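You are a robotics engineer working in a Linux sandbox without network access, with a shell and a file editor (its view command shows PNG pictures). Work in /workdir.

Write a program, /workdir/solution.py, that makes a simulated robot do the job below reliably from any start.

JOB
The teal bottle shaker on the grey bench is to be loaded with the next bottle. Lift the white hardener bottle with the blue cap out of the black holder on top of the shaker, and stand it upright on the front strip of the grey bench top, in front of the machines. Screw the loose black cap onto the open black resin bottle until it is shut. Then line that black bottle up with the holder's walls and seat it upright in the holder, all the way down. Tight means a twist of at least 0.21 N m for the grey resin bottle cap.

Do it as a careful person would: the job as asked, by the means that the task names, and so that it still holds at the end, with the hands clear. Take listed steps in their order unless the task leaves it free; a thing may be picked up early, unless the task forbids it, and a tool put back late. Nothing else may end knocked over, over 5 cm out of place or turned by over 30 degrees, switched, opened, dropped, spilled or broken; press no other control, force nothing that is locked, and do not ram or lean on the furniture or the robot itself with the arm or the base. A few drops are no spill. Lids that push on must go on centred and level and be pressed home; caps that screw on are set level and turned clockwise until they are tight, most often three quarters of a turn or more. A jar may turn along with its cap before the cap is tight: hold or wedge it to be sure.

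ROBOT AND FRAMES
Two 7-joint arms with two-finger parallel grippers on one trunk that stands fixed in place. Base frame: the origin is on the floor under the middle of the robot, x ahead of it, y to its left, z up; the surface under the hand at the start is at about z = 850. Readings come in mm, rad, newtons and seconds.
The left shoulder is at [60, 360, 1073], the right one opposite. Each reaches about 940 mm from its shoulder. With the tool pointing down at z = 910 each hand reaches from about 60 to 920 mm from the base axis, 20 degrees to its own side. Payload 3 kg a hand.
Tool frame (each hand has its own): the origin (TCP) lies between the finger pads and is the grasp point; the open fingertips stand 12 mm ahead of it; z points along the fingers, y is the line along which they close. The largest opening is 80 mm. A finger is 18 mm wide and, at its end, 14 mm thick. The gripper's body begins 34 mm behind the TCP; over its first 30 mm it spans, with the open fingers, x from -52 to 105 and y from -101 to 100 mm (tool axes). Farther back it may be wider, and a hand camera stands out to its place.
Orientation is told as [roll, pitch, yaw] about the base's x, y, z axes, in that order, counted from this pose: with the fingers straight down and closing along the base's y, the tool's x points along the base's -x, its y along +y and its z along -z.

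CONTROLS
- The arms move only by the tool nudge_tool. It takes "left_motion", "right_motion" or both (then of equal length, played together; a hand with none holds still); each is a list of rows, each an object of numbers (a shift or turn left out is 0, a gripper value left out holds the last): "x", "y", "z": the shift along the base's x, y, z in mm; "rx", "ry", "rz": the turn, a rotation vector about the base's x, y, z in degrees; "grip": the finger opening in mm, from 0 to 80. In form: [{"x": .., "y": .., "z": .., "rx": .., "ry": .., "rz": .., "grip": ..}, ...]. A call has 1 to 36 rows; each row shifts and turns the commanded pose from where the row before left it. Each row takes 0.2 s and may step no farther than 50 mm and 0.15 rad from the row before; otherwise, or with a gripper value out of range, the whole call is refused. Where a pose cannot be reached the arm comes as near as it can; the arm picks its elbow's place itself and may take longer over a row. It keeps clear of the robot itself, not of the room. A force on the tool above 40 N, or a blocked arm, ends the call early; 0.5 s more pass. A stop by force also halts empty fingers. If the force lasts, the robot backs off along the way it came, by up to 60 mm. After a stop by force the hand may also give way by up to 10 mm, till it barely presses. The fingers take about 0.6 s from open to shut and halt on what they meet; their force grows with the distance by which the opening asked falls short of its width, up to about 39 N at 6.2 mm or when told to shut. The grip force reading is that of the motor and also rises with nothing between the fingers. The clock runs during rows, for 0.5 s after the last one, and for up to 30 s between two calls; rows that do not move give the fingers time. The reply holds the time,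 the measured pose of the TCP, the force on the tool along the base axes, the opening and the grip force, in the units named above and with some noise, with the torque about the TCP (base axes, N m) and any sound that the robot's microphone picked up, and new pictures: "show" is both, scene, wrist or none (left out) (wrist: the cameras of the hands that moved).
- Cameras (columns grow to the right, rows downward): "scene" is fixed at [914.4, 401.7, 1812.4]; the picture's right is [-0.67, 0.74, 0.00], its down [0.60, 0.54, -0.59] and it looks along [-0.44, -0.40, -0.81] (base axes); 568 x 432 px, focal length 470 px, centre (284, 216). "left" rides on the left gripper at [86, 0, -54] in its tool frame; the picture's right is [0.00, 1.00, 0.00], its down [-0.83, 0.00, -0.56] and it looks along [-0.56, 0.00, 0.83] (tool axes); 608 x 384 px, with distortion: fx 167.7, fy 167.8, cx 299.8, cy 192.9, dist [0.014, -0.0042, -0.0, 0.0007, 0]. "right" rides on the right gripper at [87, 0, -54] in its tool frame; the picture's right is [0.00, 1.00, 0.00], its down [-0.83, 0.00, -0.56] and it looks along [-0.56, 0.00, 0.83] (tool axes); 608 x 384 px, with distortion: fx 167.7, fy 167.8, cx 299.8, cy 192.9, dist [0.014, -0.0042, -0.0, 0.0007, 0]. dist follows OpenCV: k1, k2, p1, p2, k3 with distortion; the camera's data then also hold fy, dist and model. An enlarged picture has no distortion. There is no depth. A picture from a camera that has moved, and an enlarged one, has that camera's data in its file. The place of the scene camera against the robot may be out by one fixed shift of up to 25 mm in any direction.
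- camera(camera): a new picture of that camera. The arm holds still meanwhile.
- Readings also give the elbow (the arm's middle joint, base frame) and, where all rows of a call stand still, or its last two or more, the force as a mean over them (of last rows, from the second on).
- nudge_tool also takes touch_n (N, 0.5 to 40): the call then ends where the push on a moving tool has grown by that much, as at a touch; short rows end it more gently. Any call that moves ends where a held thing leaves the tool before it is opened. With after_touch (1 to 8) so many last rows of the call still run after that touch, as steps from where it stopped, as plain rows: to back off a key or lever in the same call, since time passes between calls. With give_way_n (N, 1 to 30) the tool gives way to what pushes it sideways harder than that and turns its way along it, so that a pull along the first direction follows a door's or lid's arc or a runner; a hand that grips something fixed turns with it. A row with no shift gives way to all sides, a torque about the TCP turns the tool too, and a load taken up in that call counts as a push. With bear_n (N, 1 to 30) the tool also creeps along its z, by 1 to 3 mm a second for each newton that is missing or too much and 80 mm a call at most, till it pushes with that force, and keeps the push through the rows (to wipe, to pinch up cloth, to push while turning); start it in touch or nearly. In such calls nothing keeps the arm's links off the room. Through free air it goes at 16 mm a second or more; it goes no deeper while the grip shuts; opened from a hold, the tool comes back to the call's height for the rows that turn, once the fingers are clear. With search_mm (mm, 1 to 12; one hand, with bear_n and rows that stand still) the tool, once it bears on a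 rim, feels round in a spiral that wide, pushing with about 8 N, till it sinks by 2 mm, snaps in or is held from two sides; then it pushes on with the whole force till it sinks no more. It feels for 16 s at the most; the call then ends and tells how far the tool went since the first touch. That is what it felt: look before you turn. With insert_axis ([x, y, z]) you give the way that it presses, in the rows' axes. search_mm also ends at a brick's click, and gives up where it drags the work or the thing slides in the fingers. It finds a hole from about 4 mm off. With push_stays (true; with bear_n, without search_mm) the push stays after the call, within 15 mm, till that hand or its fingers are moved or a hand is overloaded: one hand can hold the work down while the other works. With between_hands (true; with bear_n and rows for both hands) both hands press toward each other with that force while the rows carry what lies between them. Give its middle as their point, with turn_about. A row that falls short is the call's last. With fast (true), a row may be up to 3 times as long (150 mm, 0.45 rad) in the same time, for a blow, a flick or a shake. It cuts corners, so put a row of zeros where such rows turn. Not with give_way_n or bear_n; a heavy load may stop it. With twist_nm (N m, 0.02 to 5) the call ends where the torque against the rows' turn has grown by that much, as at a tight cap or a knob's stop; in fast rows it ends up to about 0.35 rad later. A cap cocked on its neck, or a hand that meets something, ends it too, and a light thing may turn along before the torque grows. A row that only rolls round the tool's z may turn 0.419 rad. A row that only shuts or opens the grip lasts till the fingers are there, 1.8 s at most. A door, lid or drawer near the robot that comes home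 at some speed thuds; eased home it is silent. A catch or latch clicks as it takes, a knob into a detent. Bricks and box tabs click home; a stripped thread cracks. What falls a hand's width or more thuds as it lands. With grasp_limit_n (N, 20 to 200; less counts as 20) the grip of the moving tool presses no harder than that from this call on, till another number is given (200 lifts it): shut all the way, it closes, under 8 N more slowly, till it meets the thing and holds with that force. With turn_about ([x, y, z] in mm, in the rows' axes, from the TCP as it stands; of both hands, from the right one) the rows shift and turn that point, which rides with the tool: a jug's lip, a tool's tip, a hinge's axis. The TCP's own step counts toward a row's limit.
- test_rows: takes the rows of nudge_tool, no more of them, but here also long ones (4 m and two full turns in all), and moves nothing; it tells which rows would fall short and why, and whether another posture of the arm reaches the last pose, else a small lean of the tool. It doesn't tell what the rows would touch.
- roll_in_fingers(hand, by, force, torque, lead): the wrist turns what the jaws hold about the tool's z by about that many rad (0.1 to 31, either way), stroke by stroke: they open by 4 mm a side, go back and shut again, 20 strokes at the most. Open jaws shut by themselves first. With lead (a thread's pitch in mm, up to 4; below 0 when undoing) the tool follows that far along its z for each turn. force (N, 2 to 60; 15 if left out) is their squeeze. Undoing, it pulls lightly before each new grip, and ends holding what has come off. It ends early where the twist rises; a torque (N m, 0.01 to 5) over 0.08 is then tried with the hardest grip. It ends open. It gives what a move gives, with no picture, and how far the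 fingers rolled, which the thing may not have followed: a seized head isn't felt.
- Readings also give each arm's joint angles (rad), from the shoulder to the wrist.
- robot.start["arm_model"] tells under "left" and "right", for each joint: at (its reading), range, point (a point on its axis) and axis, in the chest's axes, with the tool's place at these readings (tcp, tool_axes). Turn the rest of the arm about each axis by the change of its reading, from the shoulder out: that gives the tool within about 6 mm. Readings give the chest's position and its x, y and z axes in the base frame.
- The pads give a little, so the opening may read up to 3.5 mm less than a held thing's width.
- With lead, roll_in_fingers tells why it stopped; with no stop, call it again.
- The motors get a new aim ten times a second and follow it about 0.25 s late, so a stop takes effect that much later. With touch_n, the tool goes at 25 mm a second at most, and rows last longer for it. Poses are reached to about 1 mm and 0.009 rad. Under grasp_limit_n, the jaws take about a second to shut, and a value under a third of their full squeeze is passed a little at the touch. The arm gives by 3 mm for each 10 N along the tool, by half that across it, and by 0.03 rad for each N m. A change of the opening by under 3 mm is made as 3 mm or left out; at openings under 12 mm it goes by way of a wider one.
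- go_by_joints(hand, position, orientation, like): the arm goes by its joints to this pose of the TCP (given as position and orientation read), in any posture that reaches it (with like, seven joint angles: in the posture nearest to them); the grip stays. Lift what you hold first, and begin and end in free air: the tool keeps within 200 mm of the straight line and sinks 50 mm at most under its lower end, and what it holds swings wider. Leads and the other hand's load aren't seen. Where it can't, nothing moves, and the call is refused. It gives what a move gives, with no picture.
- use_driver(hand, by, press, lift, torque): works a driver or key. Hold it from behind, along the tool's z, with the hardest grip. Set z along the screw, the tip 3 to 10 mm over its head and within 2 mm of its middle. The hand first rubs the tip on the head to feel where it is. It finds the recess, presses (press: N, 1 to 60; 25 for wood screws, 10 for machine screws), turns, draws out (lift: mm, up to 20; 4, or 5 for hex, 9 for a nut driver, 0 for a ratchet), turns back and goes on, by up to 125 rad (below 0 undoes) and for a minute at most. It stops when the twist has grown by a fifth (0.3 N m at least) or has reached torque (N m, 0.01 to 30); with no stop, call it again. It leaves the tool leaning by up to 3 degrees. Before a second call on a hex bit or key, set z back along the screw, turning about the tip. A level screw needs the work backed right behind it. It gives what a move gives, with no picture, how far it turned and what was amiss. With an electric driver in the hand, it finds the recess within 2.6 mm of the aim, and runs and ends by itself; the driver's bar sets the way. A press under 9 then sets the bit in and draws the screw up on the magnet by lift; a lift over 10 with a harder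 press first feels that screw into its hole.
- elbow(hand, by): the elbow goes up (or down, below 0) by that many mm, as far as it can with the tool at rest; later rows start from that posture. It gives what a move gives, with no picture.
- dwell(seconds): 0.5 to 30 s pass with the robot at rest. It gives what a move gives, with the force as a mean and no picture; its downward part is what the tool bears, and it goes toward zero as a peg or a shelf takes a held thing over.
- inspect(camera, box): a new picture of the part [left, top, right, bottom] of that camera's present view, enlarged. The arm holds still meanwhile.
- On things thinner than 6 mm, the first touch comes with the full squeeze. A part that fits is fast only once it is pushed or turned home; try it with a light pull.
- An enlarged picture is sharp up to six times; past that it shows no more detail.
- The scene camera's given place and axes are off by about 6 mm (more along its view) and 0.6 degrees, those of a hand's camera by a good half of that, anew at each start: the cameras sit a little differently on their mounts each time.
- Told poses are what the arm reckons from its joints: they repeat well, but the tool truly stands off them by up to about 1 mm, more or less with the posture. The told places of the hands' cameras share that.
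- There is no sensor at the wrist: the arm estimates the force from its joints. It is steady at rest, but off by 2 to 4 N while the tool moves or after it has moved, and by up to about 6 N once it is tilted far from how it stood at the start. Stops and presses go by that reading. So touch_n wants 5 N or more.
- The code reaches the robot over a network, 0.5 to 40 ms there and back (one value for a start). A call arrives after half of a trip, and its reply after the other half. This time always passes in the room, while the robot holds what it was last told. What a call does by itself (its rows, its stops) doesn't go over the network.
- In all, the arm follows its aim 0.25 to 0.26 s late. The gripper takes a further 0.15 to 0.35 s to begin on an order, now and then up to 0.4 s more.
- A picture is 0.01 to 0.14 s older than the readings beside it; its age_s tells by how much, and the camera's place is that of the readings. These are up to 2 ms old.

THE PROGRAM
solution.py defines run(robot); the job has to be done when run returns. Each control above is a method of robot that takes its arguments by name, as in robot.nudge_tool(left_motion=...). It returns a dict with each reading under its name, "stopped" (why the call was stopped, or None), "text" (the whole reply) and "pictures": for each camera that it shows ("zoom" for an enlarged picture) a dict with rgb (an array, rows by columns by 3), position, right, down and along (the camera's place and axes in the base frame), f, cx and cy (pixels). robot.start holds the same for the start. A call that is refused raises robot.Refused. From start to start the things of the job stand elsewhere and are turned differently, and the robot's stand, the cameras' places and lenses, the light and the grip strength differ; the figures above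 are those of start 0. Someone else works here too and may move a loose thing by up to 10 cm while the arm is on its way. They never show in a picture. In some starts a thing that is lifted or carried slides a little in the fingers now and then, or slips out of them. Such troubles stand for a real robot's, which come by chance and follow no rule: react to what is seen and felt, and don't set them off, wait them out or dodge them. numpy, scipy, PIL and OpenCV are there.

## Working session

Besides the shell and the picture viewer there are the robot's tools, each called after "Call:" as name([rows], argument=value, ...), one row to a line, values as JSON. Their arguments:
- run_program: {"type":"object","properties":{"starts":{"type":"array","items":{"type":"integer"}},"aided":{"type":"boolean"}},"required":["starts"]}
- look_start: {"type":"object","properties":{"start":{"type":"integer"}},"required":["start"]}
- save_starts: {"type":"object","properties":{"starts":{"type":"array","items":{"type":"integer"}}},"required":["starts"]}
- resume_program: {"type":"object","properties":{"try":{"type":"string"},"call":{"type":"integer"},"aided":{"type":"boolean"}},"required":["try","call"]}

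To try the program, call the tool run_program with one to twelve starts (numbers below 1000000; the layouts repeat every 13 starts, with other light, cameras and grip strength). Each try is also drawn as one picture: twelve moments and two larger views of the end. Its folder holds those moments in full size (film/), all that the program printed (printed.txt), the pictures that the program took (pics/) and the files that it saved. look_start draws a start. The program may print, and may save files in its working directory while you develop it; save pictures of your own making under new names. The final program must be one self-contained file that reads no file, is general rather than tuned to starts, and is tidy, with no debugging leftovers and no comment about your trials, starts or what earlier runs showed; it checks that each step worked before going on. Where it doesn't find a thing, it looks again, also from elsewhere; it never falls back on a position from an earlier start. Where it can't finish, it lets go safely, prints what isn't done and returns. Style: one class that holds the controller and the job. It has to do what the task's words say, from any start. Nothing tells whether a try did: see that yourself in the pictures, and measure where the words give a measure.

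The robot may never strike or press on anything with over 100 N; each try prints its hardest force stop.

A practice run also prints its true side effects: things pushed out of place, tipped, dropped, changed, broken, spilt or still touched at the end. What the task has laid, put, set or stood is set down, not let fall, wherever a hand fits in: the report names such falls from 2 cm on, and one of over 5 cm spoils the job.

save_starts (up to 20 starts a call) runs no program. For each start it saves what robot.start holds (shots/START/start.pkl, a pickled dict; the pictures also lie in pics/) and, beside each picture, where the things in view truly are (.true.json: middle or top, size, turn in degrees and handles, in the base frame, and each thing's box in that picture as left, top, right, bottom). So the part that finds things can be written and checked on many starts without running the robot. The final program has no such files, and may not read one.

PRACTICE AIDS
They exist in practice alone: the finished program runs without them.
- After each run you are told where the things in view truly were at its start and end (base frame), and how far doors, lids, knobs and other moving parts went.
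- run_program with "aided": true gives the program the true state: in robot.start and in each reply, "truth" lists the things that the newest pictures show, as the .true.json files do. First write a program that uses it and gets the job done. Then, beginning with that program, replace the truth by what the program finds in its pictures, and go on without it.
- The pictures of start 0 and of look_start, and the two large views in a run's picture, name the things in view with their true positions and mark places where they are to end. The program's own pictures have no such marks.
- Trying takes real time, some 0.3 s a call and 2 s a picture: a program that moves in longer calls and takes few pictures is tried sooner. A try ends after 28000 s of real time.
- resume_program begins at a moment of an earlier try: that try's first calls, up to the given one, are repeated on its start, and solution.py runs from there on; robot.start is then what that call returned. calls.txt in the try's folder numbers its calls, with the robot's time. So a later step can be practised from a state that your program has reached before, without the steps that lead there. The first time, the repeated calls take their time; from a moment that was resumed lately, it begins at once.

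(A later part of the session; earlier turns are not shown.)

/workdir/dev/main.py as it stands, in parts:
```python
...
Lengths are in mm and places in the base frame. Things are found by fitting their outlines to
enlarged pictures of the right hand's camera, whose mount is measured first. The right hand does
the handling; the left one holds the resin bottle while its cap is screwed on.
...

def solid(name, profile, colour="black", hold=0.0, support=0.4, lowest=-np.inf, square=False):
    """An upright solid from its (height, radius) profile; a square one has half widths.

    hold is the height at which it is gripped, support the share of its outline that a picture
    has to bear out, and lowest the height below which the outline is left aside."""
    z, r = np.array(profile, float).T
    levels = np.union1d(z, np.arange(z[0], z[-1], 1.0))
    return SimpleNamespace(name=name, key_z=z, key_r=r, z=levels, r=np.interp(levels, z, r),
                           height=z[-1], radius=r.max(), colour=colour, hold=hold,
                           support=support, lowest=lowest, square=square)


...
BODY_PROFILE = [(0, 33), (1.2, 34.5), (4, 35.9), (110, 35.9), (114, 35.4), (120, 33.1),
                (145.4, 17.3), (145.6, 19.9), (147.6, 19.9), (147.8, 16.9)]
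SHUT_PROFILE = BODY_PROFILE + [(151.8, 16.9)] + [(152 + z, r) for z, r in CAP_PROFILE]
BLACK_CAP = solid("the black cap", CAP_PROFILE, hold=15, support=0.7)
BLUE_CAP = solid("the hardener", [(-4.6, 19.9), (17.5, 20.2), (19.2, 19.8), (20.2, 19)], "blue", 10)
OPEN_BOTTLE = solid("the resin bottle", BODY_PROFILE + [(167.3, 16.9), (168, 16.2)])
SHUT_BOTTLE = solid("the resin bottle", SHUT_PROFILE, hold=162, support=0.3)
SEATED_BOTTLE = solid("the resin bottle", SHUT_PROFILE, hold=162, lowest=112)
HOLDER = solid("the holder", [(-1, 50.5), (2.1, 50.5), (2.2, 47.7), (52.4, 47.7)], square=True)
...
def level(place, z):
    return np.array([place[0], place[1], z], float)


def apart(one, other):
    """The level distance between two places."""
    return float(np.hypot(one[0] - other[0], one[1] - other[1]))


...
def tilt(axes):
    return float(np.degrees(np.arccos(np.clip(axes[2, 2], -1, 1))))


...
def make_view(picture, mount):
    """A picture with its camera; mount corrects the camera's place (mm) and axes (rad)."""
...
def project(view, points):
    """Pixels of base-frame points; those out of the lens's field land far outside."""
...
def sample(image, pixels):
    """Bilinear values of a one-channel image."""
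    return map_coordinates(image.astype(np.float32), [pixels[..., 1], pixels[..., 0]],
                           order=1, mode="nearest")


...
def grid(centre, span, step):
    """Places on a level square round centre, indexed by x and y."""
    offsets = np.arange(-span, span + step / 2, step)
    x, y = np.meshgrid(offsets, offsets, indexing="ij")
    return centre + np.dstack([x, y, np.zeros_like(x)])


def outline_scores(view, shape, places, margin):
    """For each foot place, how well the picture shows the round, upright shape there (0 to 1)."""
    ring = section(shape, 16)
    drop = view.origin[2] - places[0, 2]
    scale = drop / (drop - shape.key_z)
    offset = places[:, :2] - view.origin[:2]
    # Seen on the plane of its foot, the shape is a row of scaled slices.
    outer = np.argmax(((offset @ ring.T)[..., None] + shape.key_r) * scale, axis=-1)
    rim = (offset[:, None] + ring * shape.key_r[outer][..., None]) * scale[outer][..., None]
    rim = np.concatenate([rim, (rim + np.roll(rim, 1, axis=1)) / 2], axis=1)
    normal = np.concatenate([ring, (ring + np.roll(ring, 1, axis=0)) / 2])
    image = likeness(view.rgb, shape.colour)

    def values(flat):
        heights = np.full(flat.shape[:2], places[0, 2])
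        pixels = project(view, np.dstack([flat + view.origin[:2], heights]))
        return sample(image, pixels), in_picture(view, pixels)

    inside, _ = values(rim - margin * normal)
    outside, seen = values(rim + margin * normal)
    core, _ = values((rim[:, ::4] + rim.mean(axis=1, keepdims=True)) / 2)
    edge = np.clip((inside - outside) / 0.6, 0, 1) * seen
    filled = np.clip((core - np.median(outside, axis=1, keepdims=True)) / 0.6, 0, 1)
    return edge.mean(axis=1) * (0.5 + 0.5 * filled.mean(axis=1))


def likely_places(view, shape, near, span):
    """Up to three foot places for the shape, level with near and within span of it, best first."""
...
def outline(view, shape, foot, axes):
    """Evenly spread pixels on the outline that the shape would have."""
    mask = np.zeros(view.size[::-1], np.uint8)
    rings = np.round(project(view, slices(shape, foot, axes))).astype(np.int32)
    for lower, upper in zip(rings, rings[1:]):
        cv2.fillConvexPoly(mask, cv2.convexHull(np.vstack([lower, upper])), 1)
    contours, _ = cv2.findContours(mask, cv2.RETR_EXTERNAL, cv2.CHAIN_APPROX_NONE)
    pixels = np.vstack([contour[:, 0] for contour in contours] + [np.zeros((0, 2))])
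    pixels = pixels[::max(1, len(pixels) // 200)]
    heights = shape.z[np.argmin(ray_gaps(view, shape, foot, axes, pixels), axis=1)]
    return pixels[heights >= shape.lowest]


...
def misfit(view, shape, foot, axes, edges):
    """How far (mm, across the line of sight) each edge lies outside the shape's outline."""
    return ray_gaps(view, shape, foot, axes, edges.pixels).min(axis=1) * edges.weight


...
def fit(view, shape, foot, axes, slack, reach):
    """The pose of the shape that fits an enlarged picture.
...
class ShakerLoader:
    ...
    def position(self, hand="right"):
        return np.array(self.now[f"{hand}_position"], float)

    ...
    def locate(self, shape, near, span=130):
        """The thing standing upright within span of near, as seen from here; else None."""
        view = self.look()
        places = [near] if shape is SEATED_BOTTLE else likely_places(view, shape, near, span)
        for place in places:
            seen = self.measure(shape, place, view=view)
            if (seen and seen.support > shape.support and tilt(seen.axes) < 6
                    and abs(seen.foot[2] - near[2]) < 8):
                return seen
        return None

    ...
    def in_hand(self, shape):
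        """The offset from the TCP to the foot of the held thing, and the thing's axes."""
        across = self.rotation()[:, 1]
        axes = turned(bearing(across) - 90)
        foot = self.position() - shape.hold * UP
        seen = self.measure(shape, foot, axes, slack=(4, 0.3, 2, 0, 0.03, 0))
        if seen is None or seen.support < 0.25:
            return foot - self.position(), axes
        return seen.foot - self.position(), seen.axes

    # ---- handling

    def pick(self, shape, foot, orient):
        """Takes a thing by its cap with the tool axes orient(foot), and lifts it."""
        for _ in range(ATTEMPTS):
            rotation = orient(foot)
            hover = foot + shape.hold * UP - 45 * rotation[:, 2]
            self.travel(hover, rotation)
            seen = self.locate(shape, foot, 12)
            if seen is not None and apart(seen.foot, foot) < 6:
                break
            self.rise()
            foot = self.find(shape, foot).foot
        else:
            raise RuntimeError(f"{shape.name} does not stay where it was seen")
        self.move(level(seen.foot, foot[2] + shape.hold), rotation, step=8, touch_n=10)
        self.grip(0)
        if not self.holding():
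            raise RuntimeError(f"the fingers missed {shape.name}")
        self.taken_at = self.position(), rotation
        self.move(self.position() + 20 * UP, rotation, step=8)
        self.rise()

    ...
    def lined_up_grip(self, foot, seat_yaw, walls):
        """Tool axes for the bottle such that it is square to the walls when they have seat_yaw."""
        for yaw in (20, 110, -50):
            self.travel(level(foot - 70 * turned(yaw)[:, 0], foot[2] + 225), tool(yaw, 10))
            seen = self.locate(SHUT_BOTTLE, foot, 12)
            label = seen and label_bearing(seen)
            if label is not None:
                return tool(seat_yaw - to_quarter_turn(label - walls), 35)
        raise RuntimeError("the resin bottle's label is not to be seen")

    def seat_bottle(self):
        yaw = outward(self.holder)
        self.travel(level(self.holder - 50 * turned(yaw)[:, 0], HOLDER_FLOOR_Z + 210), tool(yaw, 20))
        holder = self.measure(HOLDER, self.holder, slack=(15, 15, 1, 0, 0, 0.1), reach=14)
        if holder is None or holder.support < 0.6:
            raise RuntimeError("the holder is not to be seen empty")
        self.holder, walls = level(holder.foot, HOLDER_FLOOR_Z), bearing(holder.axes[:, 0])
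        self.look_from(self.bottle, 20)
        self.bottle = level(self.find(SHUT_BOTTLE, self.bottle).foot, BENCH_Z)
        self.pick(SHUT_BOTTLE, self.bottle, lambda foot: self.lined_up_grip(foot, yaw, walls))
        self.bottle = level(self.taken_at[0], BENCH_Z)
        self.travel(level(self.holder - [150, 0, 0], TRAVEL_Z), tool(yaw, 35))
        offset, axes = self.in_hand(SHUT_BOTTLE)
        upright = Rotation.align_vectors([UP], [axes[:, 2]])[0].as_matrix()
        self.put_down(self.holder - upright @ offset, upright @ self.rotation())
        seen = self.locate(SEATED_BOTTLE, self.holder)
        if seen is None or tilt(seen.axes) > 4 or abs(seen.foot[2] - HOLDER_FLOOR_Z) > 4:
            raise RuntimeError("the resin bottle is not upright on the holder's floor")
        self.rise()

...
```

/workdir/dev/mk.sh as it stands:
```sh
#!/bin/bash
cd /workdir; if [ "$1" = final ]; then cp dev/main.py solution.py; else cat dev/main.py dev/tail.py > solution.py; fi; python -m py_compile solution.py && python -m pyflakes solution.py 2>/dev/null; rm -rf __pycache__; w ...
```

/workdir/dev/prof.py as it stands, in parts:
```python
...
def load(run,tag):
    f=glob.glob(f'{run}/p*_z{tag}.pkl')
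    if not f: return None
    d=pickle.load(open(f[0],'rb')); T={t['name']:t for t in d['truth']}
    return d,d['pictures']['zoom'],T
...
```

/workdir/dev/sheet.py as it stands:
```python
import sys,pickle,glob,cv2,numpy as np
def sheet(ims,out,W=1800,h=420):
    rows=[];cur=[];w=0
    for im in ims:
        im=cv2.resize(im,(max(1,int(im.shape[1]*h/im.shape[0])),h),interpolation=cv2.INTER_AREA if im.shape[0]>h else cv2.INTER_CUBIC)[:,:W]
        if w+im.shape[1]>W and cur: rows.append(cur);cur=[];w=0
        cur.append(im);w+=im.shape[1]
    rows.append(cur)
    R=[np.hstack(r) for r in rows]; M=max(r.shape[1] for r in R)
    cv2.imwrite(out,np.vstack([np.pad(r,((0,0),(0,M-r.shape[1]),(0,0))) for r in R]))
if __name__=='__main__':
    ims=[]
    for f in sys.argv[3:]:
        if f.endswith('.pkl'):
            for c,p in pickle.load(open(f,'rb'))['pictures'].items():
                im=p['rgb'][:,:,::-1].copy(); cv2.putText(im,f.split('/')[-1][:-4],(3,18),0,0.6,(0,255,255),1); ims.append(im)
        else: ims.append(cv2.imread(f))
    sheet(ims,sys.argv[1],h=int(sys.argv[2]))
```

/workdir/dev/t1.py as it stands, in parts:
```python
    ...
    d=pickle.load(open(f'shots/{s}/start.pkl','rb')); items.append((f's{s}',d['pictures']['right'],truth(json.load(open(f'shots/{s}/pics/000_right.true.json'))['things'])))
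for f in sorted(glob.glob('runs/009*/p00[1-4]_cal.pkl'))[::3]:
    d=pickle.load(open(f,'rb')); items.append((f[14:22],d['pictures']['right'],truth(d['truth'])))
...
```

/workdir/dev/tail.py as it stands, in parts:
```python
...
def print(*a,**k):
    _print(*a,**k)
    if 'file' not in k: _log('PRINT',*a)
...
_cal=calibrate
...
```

```bash
cd /workdir && cat > dev/fv.py <<'E'
"""fv.py run:fitno ... : refit with the current main.py and draw"""
import sys,pickle,glob; sys.path.insert(0,'dev')
from main import *
import main
from sheet import sheet
np.set_printoptions(precision=2,suppress=True,linewidth=200)
def shape_of(d):
    s=d['shape']
    return next(v for v in vars(main).values() if isinstance(v,SimpleNamespace) and v.name==s['name'] and abs(v.height-s['height'])<1.5 and (v.lowest>0)==(s['lowest']>0))
def draw(r):
    im=r.view.rgb[:,:,::-1].copy()
    for p in outline(r.view,r.shape,r.foot,r.axes): cv2.circle(im,(int(p[0]),int(p[1])),1,(255,255,0),-1)
    for p,e in zip(r.edges.pixels,misfit(r.view,r.shape,r.foot,r.axes,r.edges)): cv2.circle(im,(int(round(p[0])),int(round(p[1]))),2,(0,255,0) if abs(e)<.35 else (0,255,255) if abs(e)<.7 else (0,0,255),-1)
    return im
def get(a):
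    run,n=a.split(':'); return pickle.load(open(glob.glob(f'runs/{run}/f{int(n):03d}.pkl')[0],'rb'))
if __name__=='__main__':
    ims=[]
    for a in sys.argv[1:]:
        d=get(a); r=fit(make_view(d['pic'],d['mount']),shape_of(d),d['foot0'],d['axes0'],d['slack'],d['reach']); t=d['truth']
        print(a,d['where'],'foot',r.foot,'top',r.foot+r.axes[:,2]*r.shape.height,'tcp',d['tcp'],'sup %.2f'%r.support,t and t['centre']); ims.append(draw(r))
    sheet(ims,'v/a.png',h=370)
E
python dev/fv.py 013_start114:{20,21} 013_start7:{20,21,25,26}; grep -E "NOW grey" runs/013_start*/log.txt | cut -c1-160
```

```text
013_start114:20 shut_bottle>set_cap_on_neck foot [616.75 -83.29 850.  ] top [ 616.3  -82.1 1018. ] tcp [ 616.6  -84.1 1085. ] sup 0.71 [616.0, -84.0, 934.0]
013_start114:21 shut_bottle>set_cap_on_neck>in_hand foot [ 616.81  -84.95 1070.82] top [ 616.81  -84.4  1090.81] tcp [ 616.6  -84.1 1085. ] sup 0.72 [617.0, -85.0, 1080.0]
013_start7:20 shut_bottle>set_cap_on_neck foot [ 532.2  -103.62  850.  ] top [ 532.22 -103.57 1018.  ] tcp [ 532.5 -104.1 1085.4] sup 0.75 [533.0, -104.0, 934.0]
013_start7:21 shut_bottle>set_cap_on_neck>in_hand foot [ 532.21 -104.39 1071.41] top [ 532.21 -103.99 1091.4 ] tcp [ 532.5 -104.1 1085.4] sup 0.73 [533.0, -104.0, 1081.0]
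013_start7:25 seat_bottle>pick>find>locate foot [ 569.02 -136.01  850.3 ] top [ 570.51 -133.84 1022.28] tcp [ 507.1  -93.8 1185.2] sup 0.11 [532.0, -106.0, 934.0]
013_start7:26 seat_bottle>pick>find>locate foot [ 532.42 -105.72  849.38] top [ 531.01 -105.31 1021.38] tcp [ 507.1  -93.8 1185.2] sup 0.46 [532.0, -106.0, 934.0]
runs/013_start114/log.txt:[101 123s] NOW grey resin bottle cap [ 615.  -84. 1015.] was [ 601. -250.  860.] tilt 0
runs/013_start114/log.txt:[144 212s] NOW grey resin bottle [ 840. -190. 1030.] was [616. -84. 934.] tilt 0
runs/013_start114/log.txt:[144 212s] NOW grey resin bottle cap [ 840. -190. 1108.] was [ 616.  -84. 1012.] tilt 0
runs/013_start7/log.txt:[102 125s] NOW grey resin bottle cap [ 532. -105. 1015.] was [ 500. -250.  860.] tilt 0
runs/013_start7/log.txt:[157 229s] NOW grey resin bottle [ 739. -191. 1030.] was [ 532. -106.  934.] tilt 0
runs/013_start7/log.txt:[157 229s] NOW grey resin bottle cap [ 739. -191. 1108.] was [ 532. -106. 1012.] tilt 0
```

View /workdir/v/a.png

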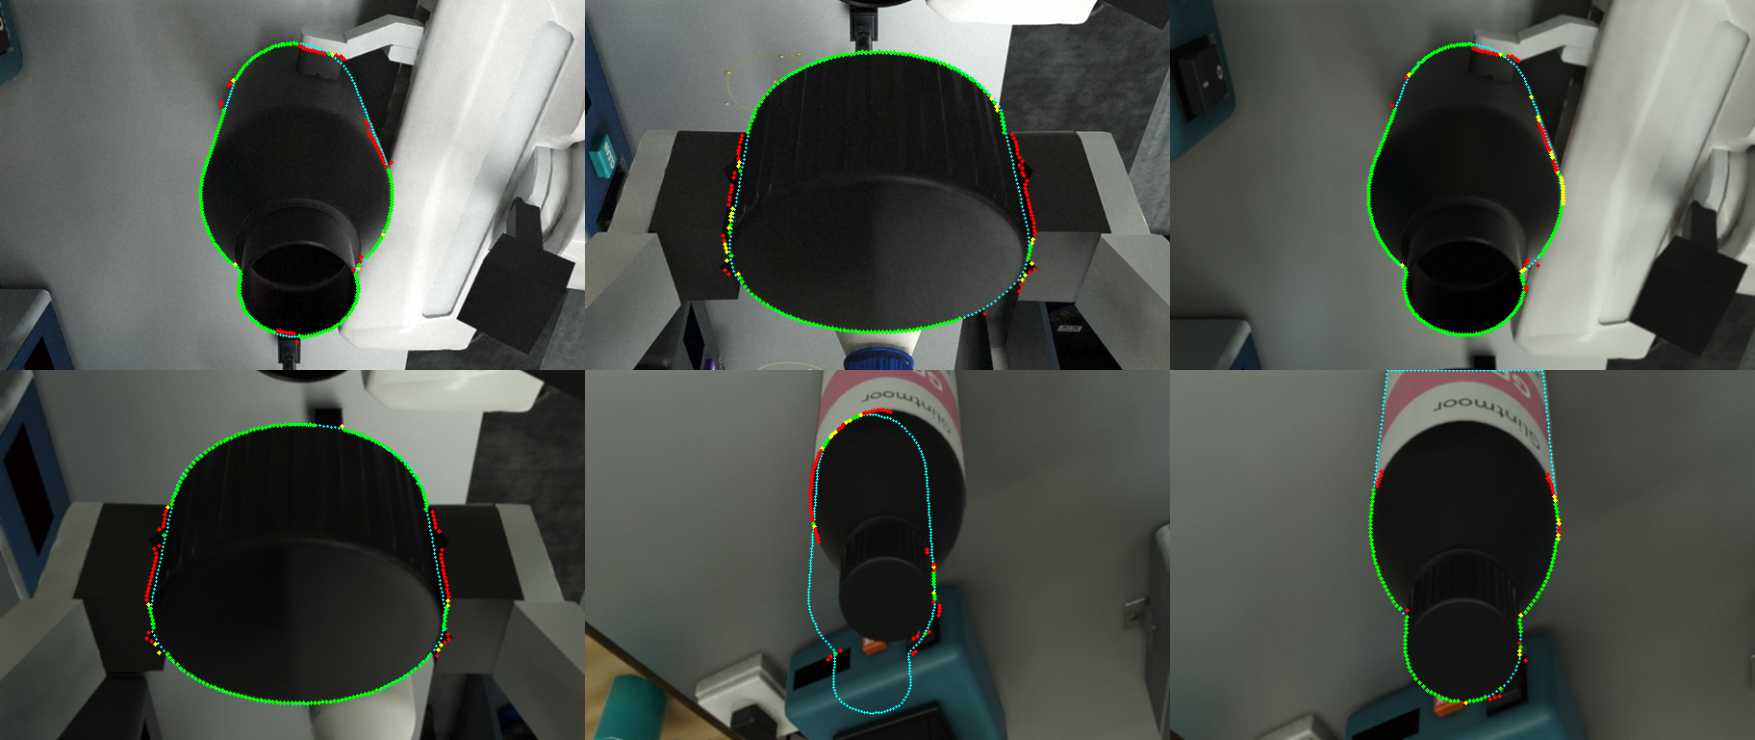

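```bash
cd /workdir && python - <<'E'
s=open('dev/main.py').read()
def rep(a,b,n=1):
    global s
    assert s.count(a)>=1,a
    s=s.replace(a,b)
rep('support=0.4, lowest=-np.inf, square=False','support=0.45, unseen=(0, 0), square=False')
rep("and lowest the height below which the outline is left aside.","and unseen the heights between which a label or a wall may hide the outline.")
rep("support=support, lowest=lowest,","support=support, unseen=unseen,")
rep('''OPEN_BOTTLE = solid("the resin bottle", BODY_PROFILE + [(167.3, 16.9), (168, 16.2)])
SHUT_BOTTLE = solid("the resin bottle", SHUT_PROFILE, hold=162, support=0.3)
SEATED_BOTTLE = solid("the resin bottle", SHUT_PROFILE, hold=162, lowest=112)''','''OPEN_BOTTLE = solid("the resin bottle", OPEN_PROFILE, unseen=(12, 112))
SHUT_BOTTLE = solid("the resin bottle", SHUT_PROFILE, hold=162, unseen=(12, 112))
SEATED_BOTTLE = solid("the resin bottle", SHUT_PROFILE, hold=162, unseen=(-1, 112))''')
rep("SHUT_PROFILE = BODY","OPEN_PROFILE = BODY_PROFILE + [(167.3, 16.9), (168, 16.2)]\nSHUT_PROFILE = BODY")
rep("return pixels[heights >= shape.lowest]","return pixels[(heights <= shape.unseen[0]) | (heights >= shape.unseen[1])]")
rep('''    core, _ = values((rim[:, ::4] + rim.mean(axis=1, keepdims=True)) / 2)
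''','''    core, _ = values((offset[:, None] + 10 * ring[::2]) * drop / (drop - 0.8 * shape.height))
''')
rep('''places = [near] if shape is SEATED_BOTTLE else likely_places(view, shape, near, span)
        for place in places:''','''for place in likely_places(view, shape, near, span) if span else [near]:''')
rep('"""The thing standing upright within span of near, as seen from here; else None."""','"""The thing standing upright within span of near (0: right there); None if not seen."""')
rep("self.locate(shape, foot, 12)","self.locate(shape, foot, 0)")
rep("self.locate(SHUT_BOTTLE, foot, 12)","self.locate(SHUT_BOTTLE, foot, 0)")
rep("self.locate(SEATED_BOTTLE, self.holder)","self.locate(SEATED_BOTTLE, self.holder, 0)")
rep('''        if seen is None or seen.support < 0.25:
            return foot - self.position(), axes
''','''        if seen is None or seen.support < 0.25:
            return foot - self.position(), axes
        if tilt(seen.axes) < 2.5 and abs(seen.foot[2] - foot[2]) < 2:
            # It has not slid, and with height and tilt known its offset comes out sharper.
            seen = fit(seen.view, shape, foot, axes, (4, 0.3, 0, 0, 0, 0), 4.0)
''')
open('dev/main.py','w').write(s)
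t=open('dev/fv.py').read().replace("(v.lowest>0)==(s['lowest']>0)","(v.unseen[0]<0)==(s.get('lowest',-1)>0 or s.get('unseen',(0,))[0]<0)"); open('dev/fv.py','w').write(t)
E
cat > dev/t6.py <<'E'
import sys; sys.path.insert(0,'dev')
from fv import *
import json
for a in ('013_start114:21','013_start7:21'):
    d=get(a); r=fit(make_view(d['pic'],d['mount']),BLACK_CAP,d['foot0'],d['axes0'],(4,.3,0,0,0,0),4); print(r.foot-d['tcp'],r.support)
for f in glob.glob('runs/013*/f*.pkl'):
    d=pickle.load(open(f,'rb'))
    if 'bottle' in d['shape']['name']:
        r=fit(make_view(d['pic'],d['mount']),shape_of(d),d['foot0'],d['axes0'],d['slack'],d['reach']); print(f[14:].replace('.pkl',''),'%.2f %.1f'%(r.support,np.abs(r.foot-d['foot']).max()),end=' | ')
print()
for f in glob.glob('runs/013*/spot*.pkl'):
    d=pickle.load(open(f,'rb')); v=make_view(d['pic'],d['mount']); pl=grid(d['near'],200,2.); px=project(v,pl)
    grey = sample(np.log(cv2.GaussianBlur(v.rgb, (0, 0), 0.8).mean(axis=2) + 15), px); sx=np.gradient(cv2.GaussianBlur(grey, (0, 0), 1.0))[0]
    m=np.median(sx,axis=1); print(f,v.origin,[(int(x),round(float(a),3)) for x,a in zip(pl[:,0,0],m) if abs(a)>.012 and x<d['near'][0]])
# coarse scores on older wide pictures
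res={'RB':[],'RC':[]}
for f in sorted(glob.glob('runs/009*/p00[1-4]_cal.pkl'))+sorted(glob.glob('runs/010*/p*_rightlabel*.pkl'))+sorted(glob.glob('runs/010*/p*_rightcal*.pkl')):
    d=pickle.load(open(f,'rb')); T={t['name']:t for t in d['truth']}; v=make_view(d['pictures']['right'],np.zeros(6))
    for k,shape,n in(('RB',SHUT_BOTTLE if 'label' in f else OPEN_BOTTLE,'grey resin bottle'),('RC',BLACK_CAP,'grey resin bottle cap')):
        if n not in T or k=='RC' and 'label' in f: continue
        c=level(T[n]['centre'],850); P=likely_places(v,shape,c+[20,30,0],200)
        res[k].append(next((i for i,p in enumerate(P) if apart(p,c)<10),'x'+f[5:]))
print(res)
E
python dev/t6.py
```

```text
[  0.28   0.45 -15.  ] 0.668141592920354
[ -0.2   1.1 -15. ] 0.6923076923076923
7/f016 0.83 0.3 | 7/f004 0.86 0.4 | 7/f008 0.91 0.8 | 7/f030 0.96 0.0 | 7/f028 0.53 0.1 | 7/f029 0.71 0.0 | 7/f019 0.86 0.4 | 7/f018 0.83 0.6 | 7/f001 0.76 0.7 | 7/f023 0.94 0.5 | 7/f024 0.92 0.4 | 7/f026 0.58 0.5 | 7/f020 0.80 0.1 | 7/f010 0.84 0.8 | 7/f006 0.94 0.2 | 7/f025 0.13 4.9 | 7/f027 0.93 0.4 | 114/f016 0.92 0.5 | 114/f004 0.76 2.6 | 114/f008 0.88 0.6 | 114/f019 0.83 0.3 | 114/f018 0.83 0.5 | 114/f001 0.91 1.4 | 114/f023 0.95 0.5 | 114/f024 0.93 0.3 | 114/f026 0.79 0.1 | 114/f020 0.79 0.2 | 114/f010 0.90 0.3 | 114/f006 0.92 0.4 | 114/f025 0.87 0.1 | 114/f027 0.96 0.0 | 
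runs/013_start7/spot42.pkl [ 404.65   68.97 1253.02] [(397, 0.022), (399, 0.066), (401, 0.103), (403, 0.107), (405, 0.071), (407, 0.026), (415, 0.015), (417, 0.045), (419, 0.067), (421, 0.058), (423, 0.027), (429, 0.032), (431, 0.038), (433, 0.025)]
runs/013_start114/spot41.pkl [ 441.97   39.98 1248.52] [(454, 0.014), (456, 0.046), (458, 0.104), (460, 0.131), (462, 0.105), (464, 0.052), (466, 0.013), (474, 0.025), (476, 0.048), (478, 0.07), (480, 0.074), (482, 0.053), (484, 0.028), (486, 0.017), (488, 0.014), (490, 0.013), (492, 0.014), (494, 0.016), (496, 0.014), (518, -0.018), (520, -0.065), (522, -0.13), (524, -0.14), (526, -0.033), (528, 0.127), (530, 0.204), (532, 0.152), (534, 0.066), (536, 0.014)]
{'RB': [0, 0, 0, 0, 0, 0, 0, 0, 0, 0, 0, 0, 0, 0, 0, 0, 0, 0, 0, 0, 0, 0, 0, 0, 0, 0, 0, 0, 0, 0, 0, 0, 0, 0, 0, 0, 0, 0, 0, 0, 0, 0, 0, 0, 0, 0, 0, 0, 0, 0, 0, 0, 0, 0, 0, 0], 'RC': [0, 0, 0, 0, 0, 0, 0, 0, 0, 0, 0, 0, 0, 0, 0, 0, 0, 0, 0, 0, 0, 0, 0, 0, 0, 0, 0, 0, 0, 0, 0, 'x010_start114/p010_rightcalT.pkl', 0, 0, 0, 'x010_start12/p010_rightcalT.pkl', 0, 0, 0, 'x010_start5/p010_rightcalT.pkl', 0, 0, 0, 'x010_start7/p010_rightcalT.pkl']}
```

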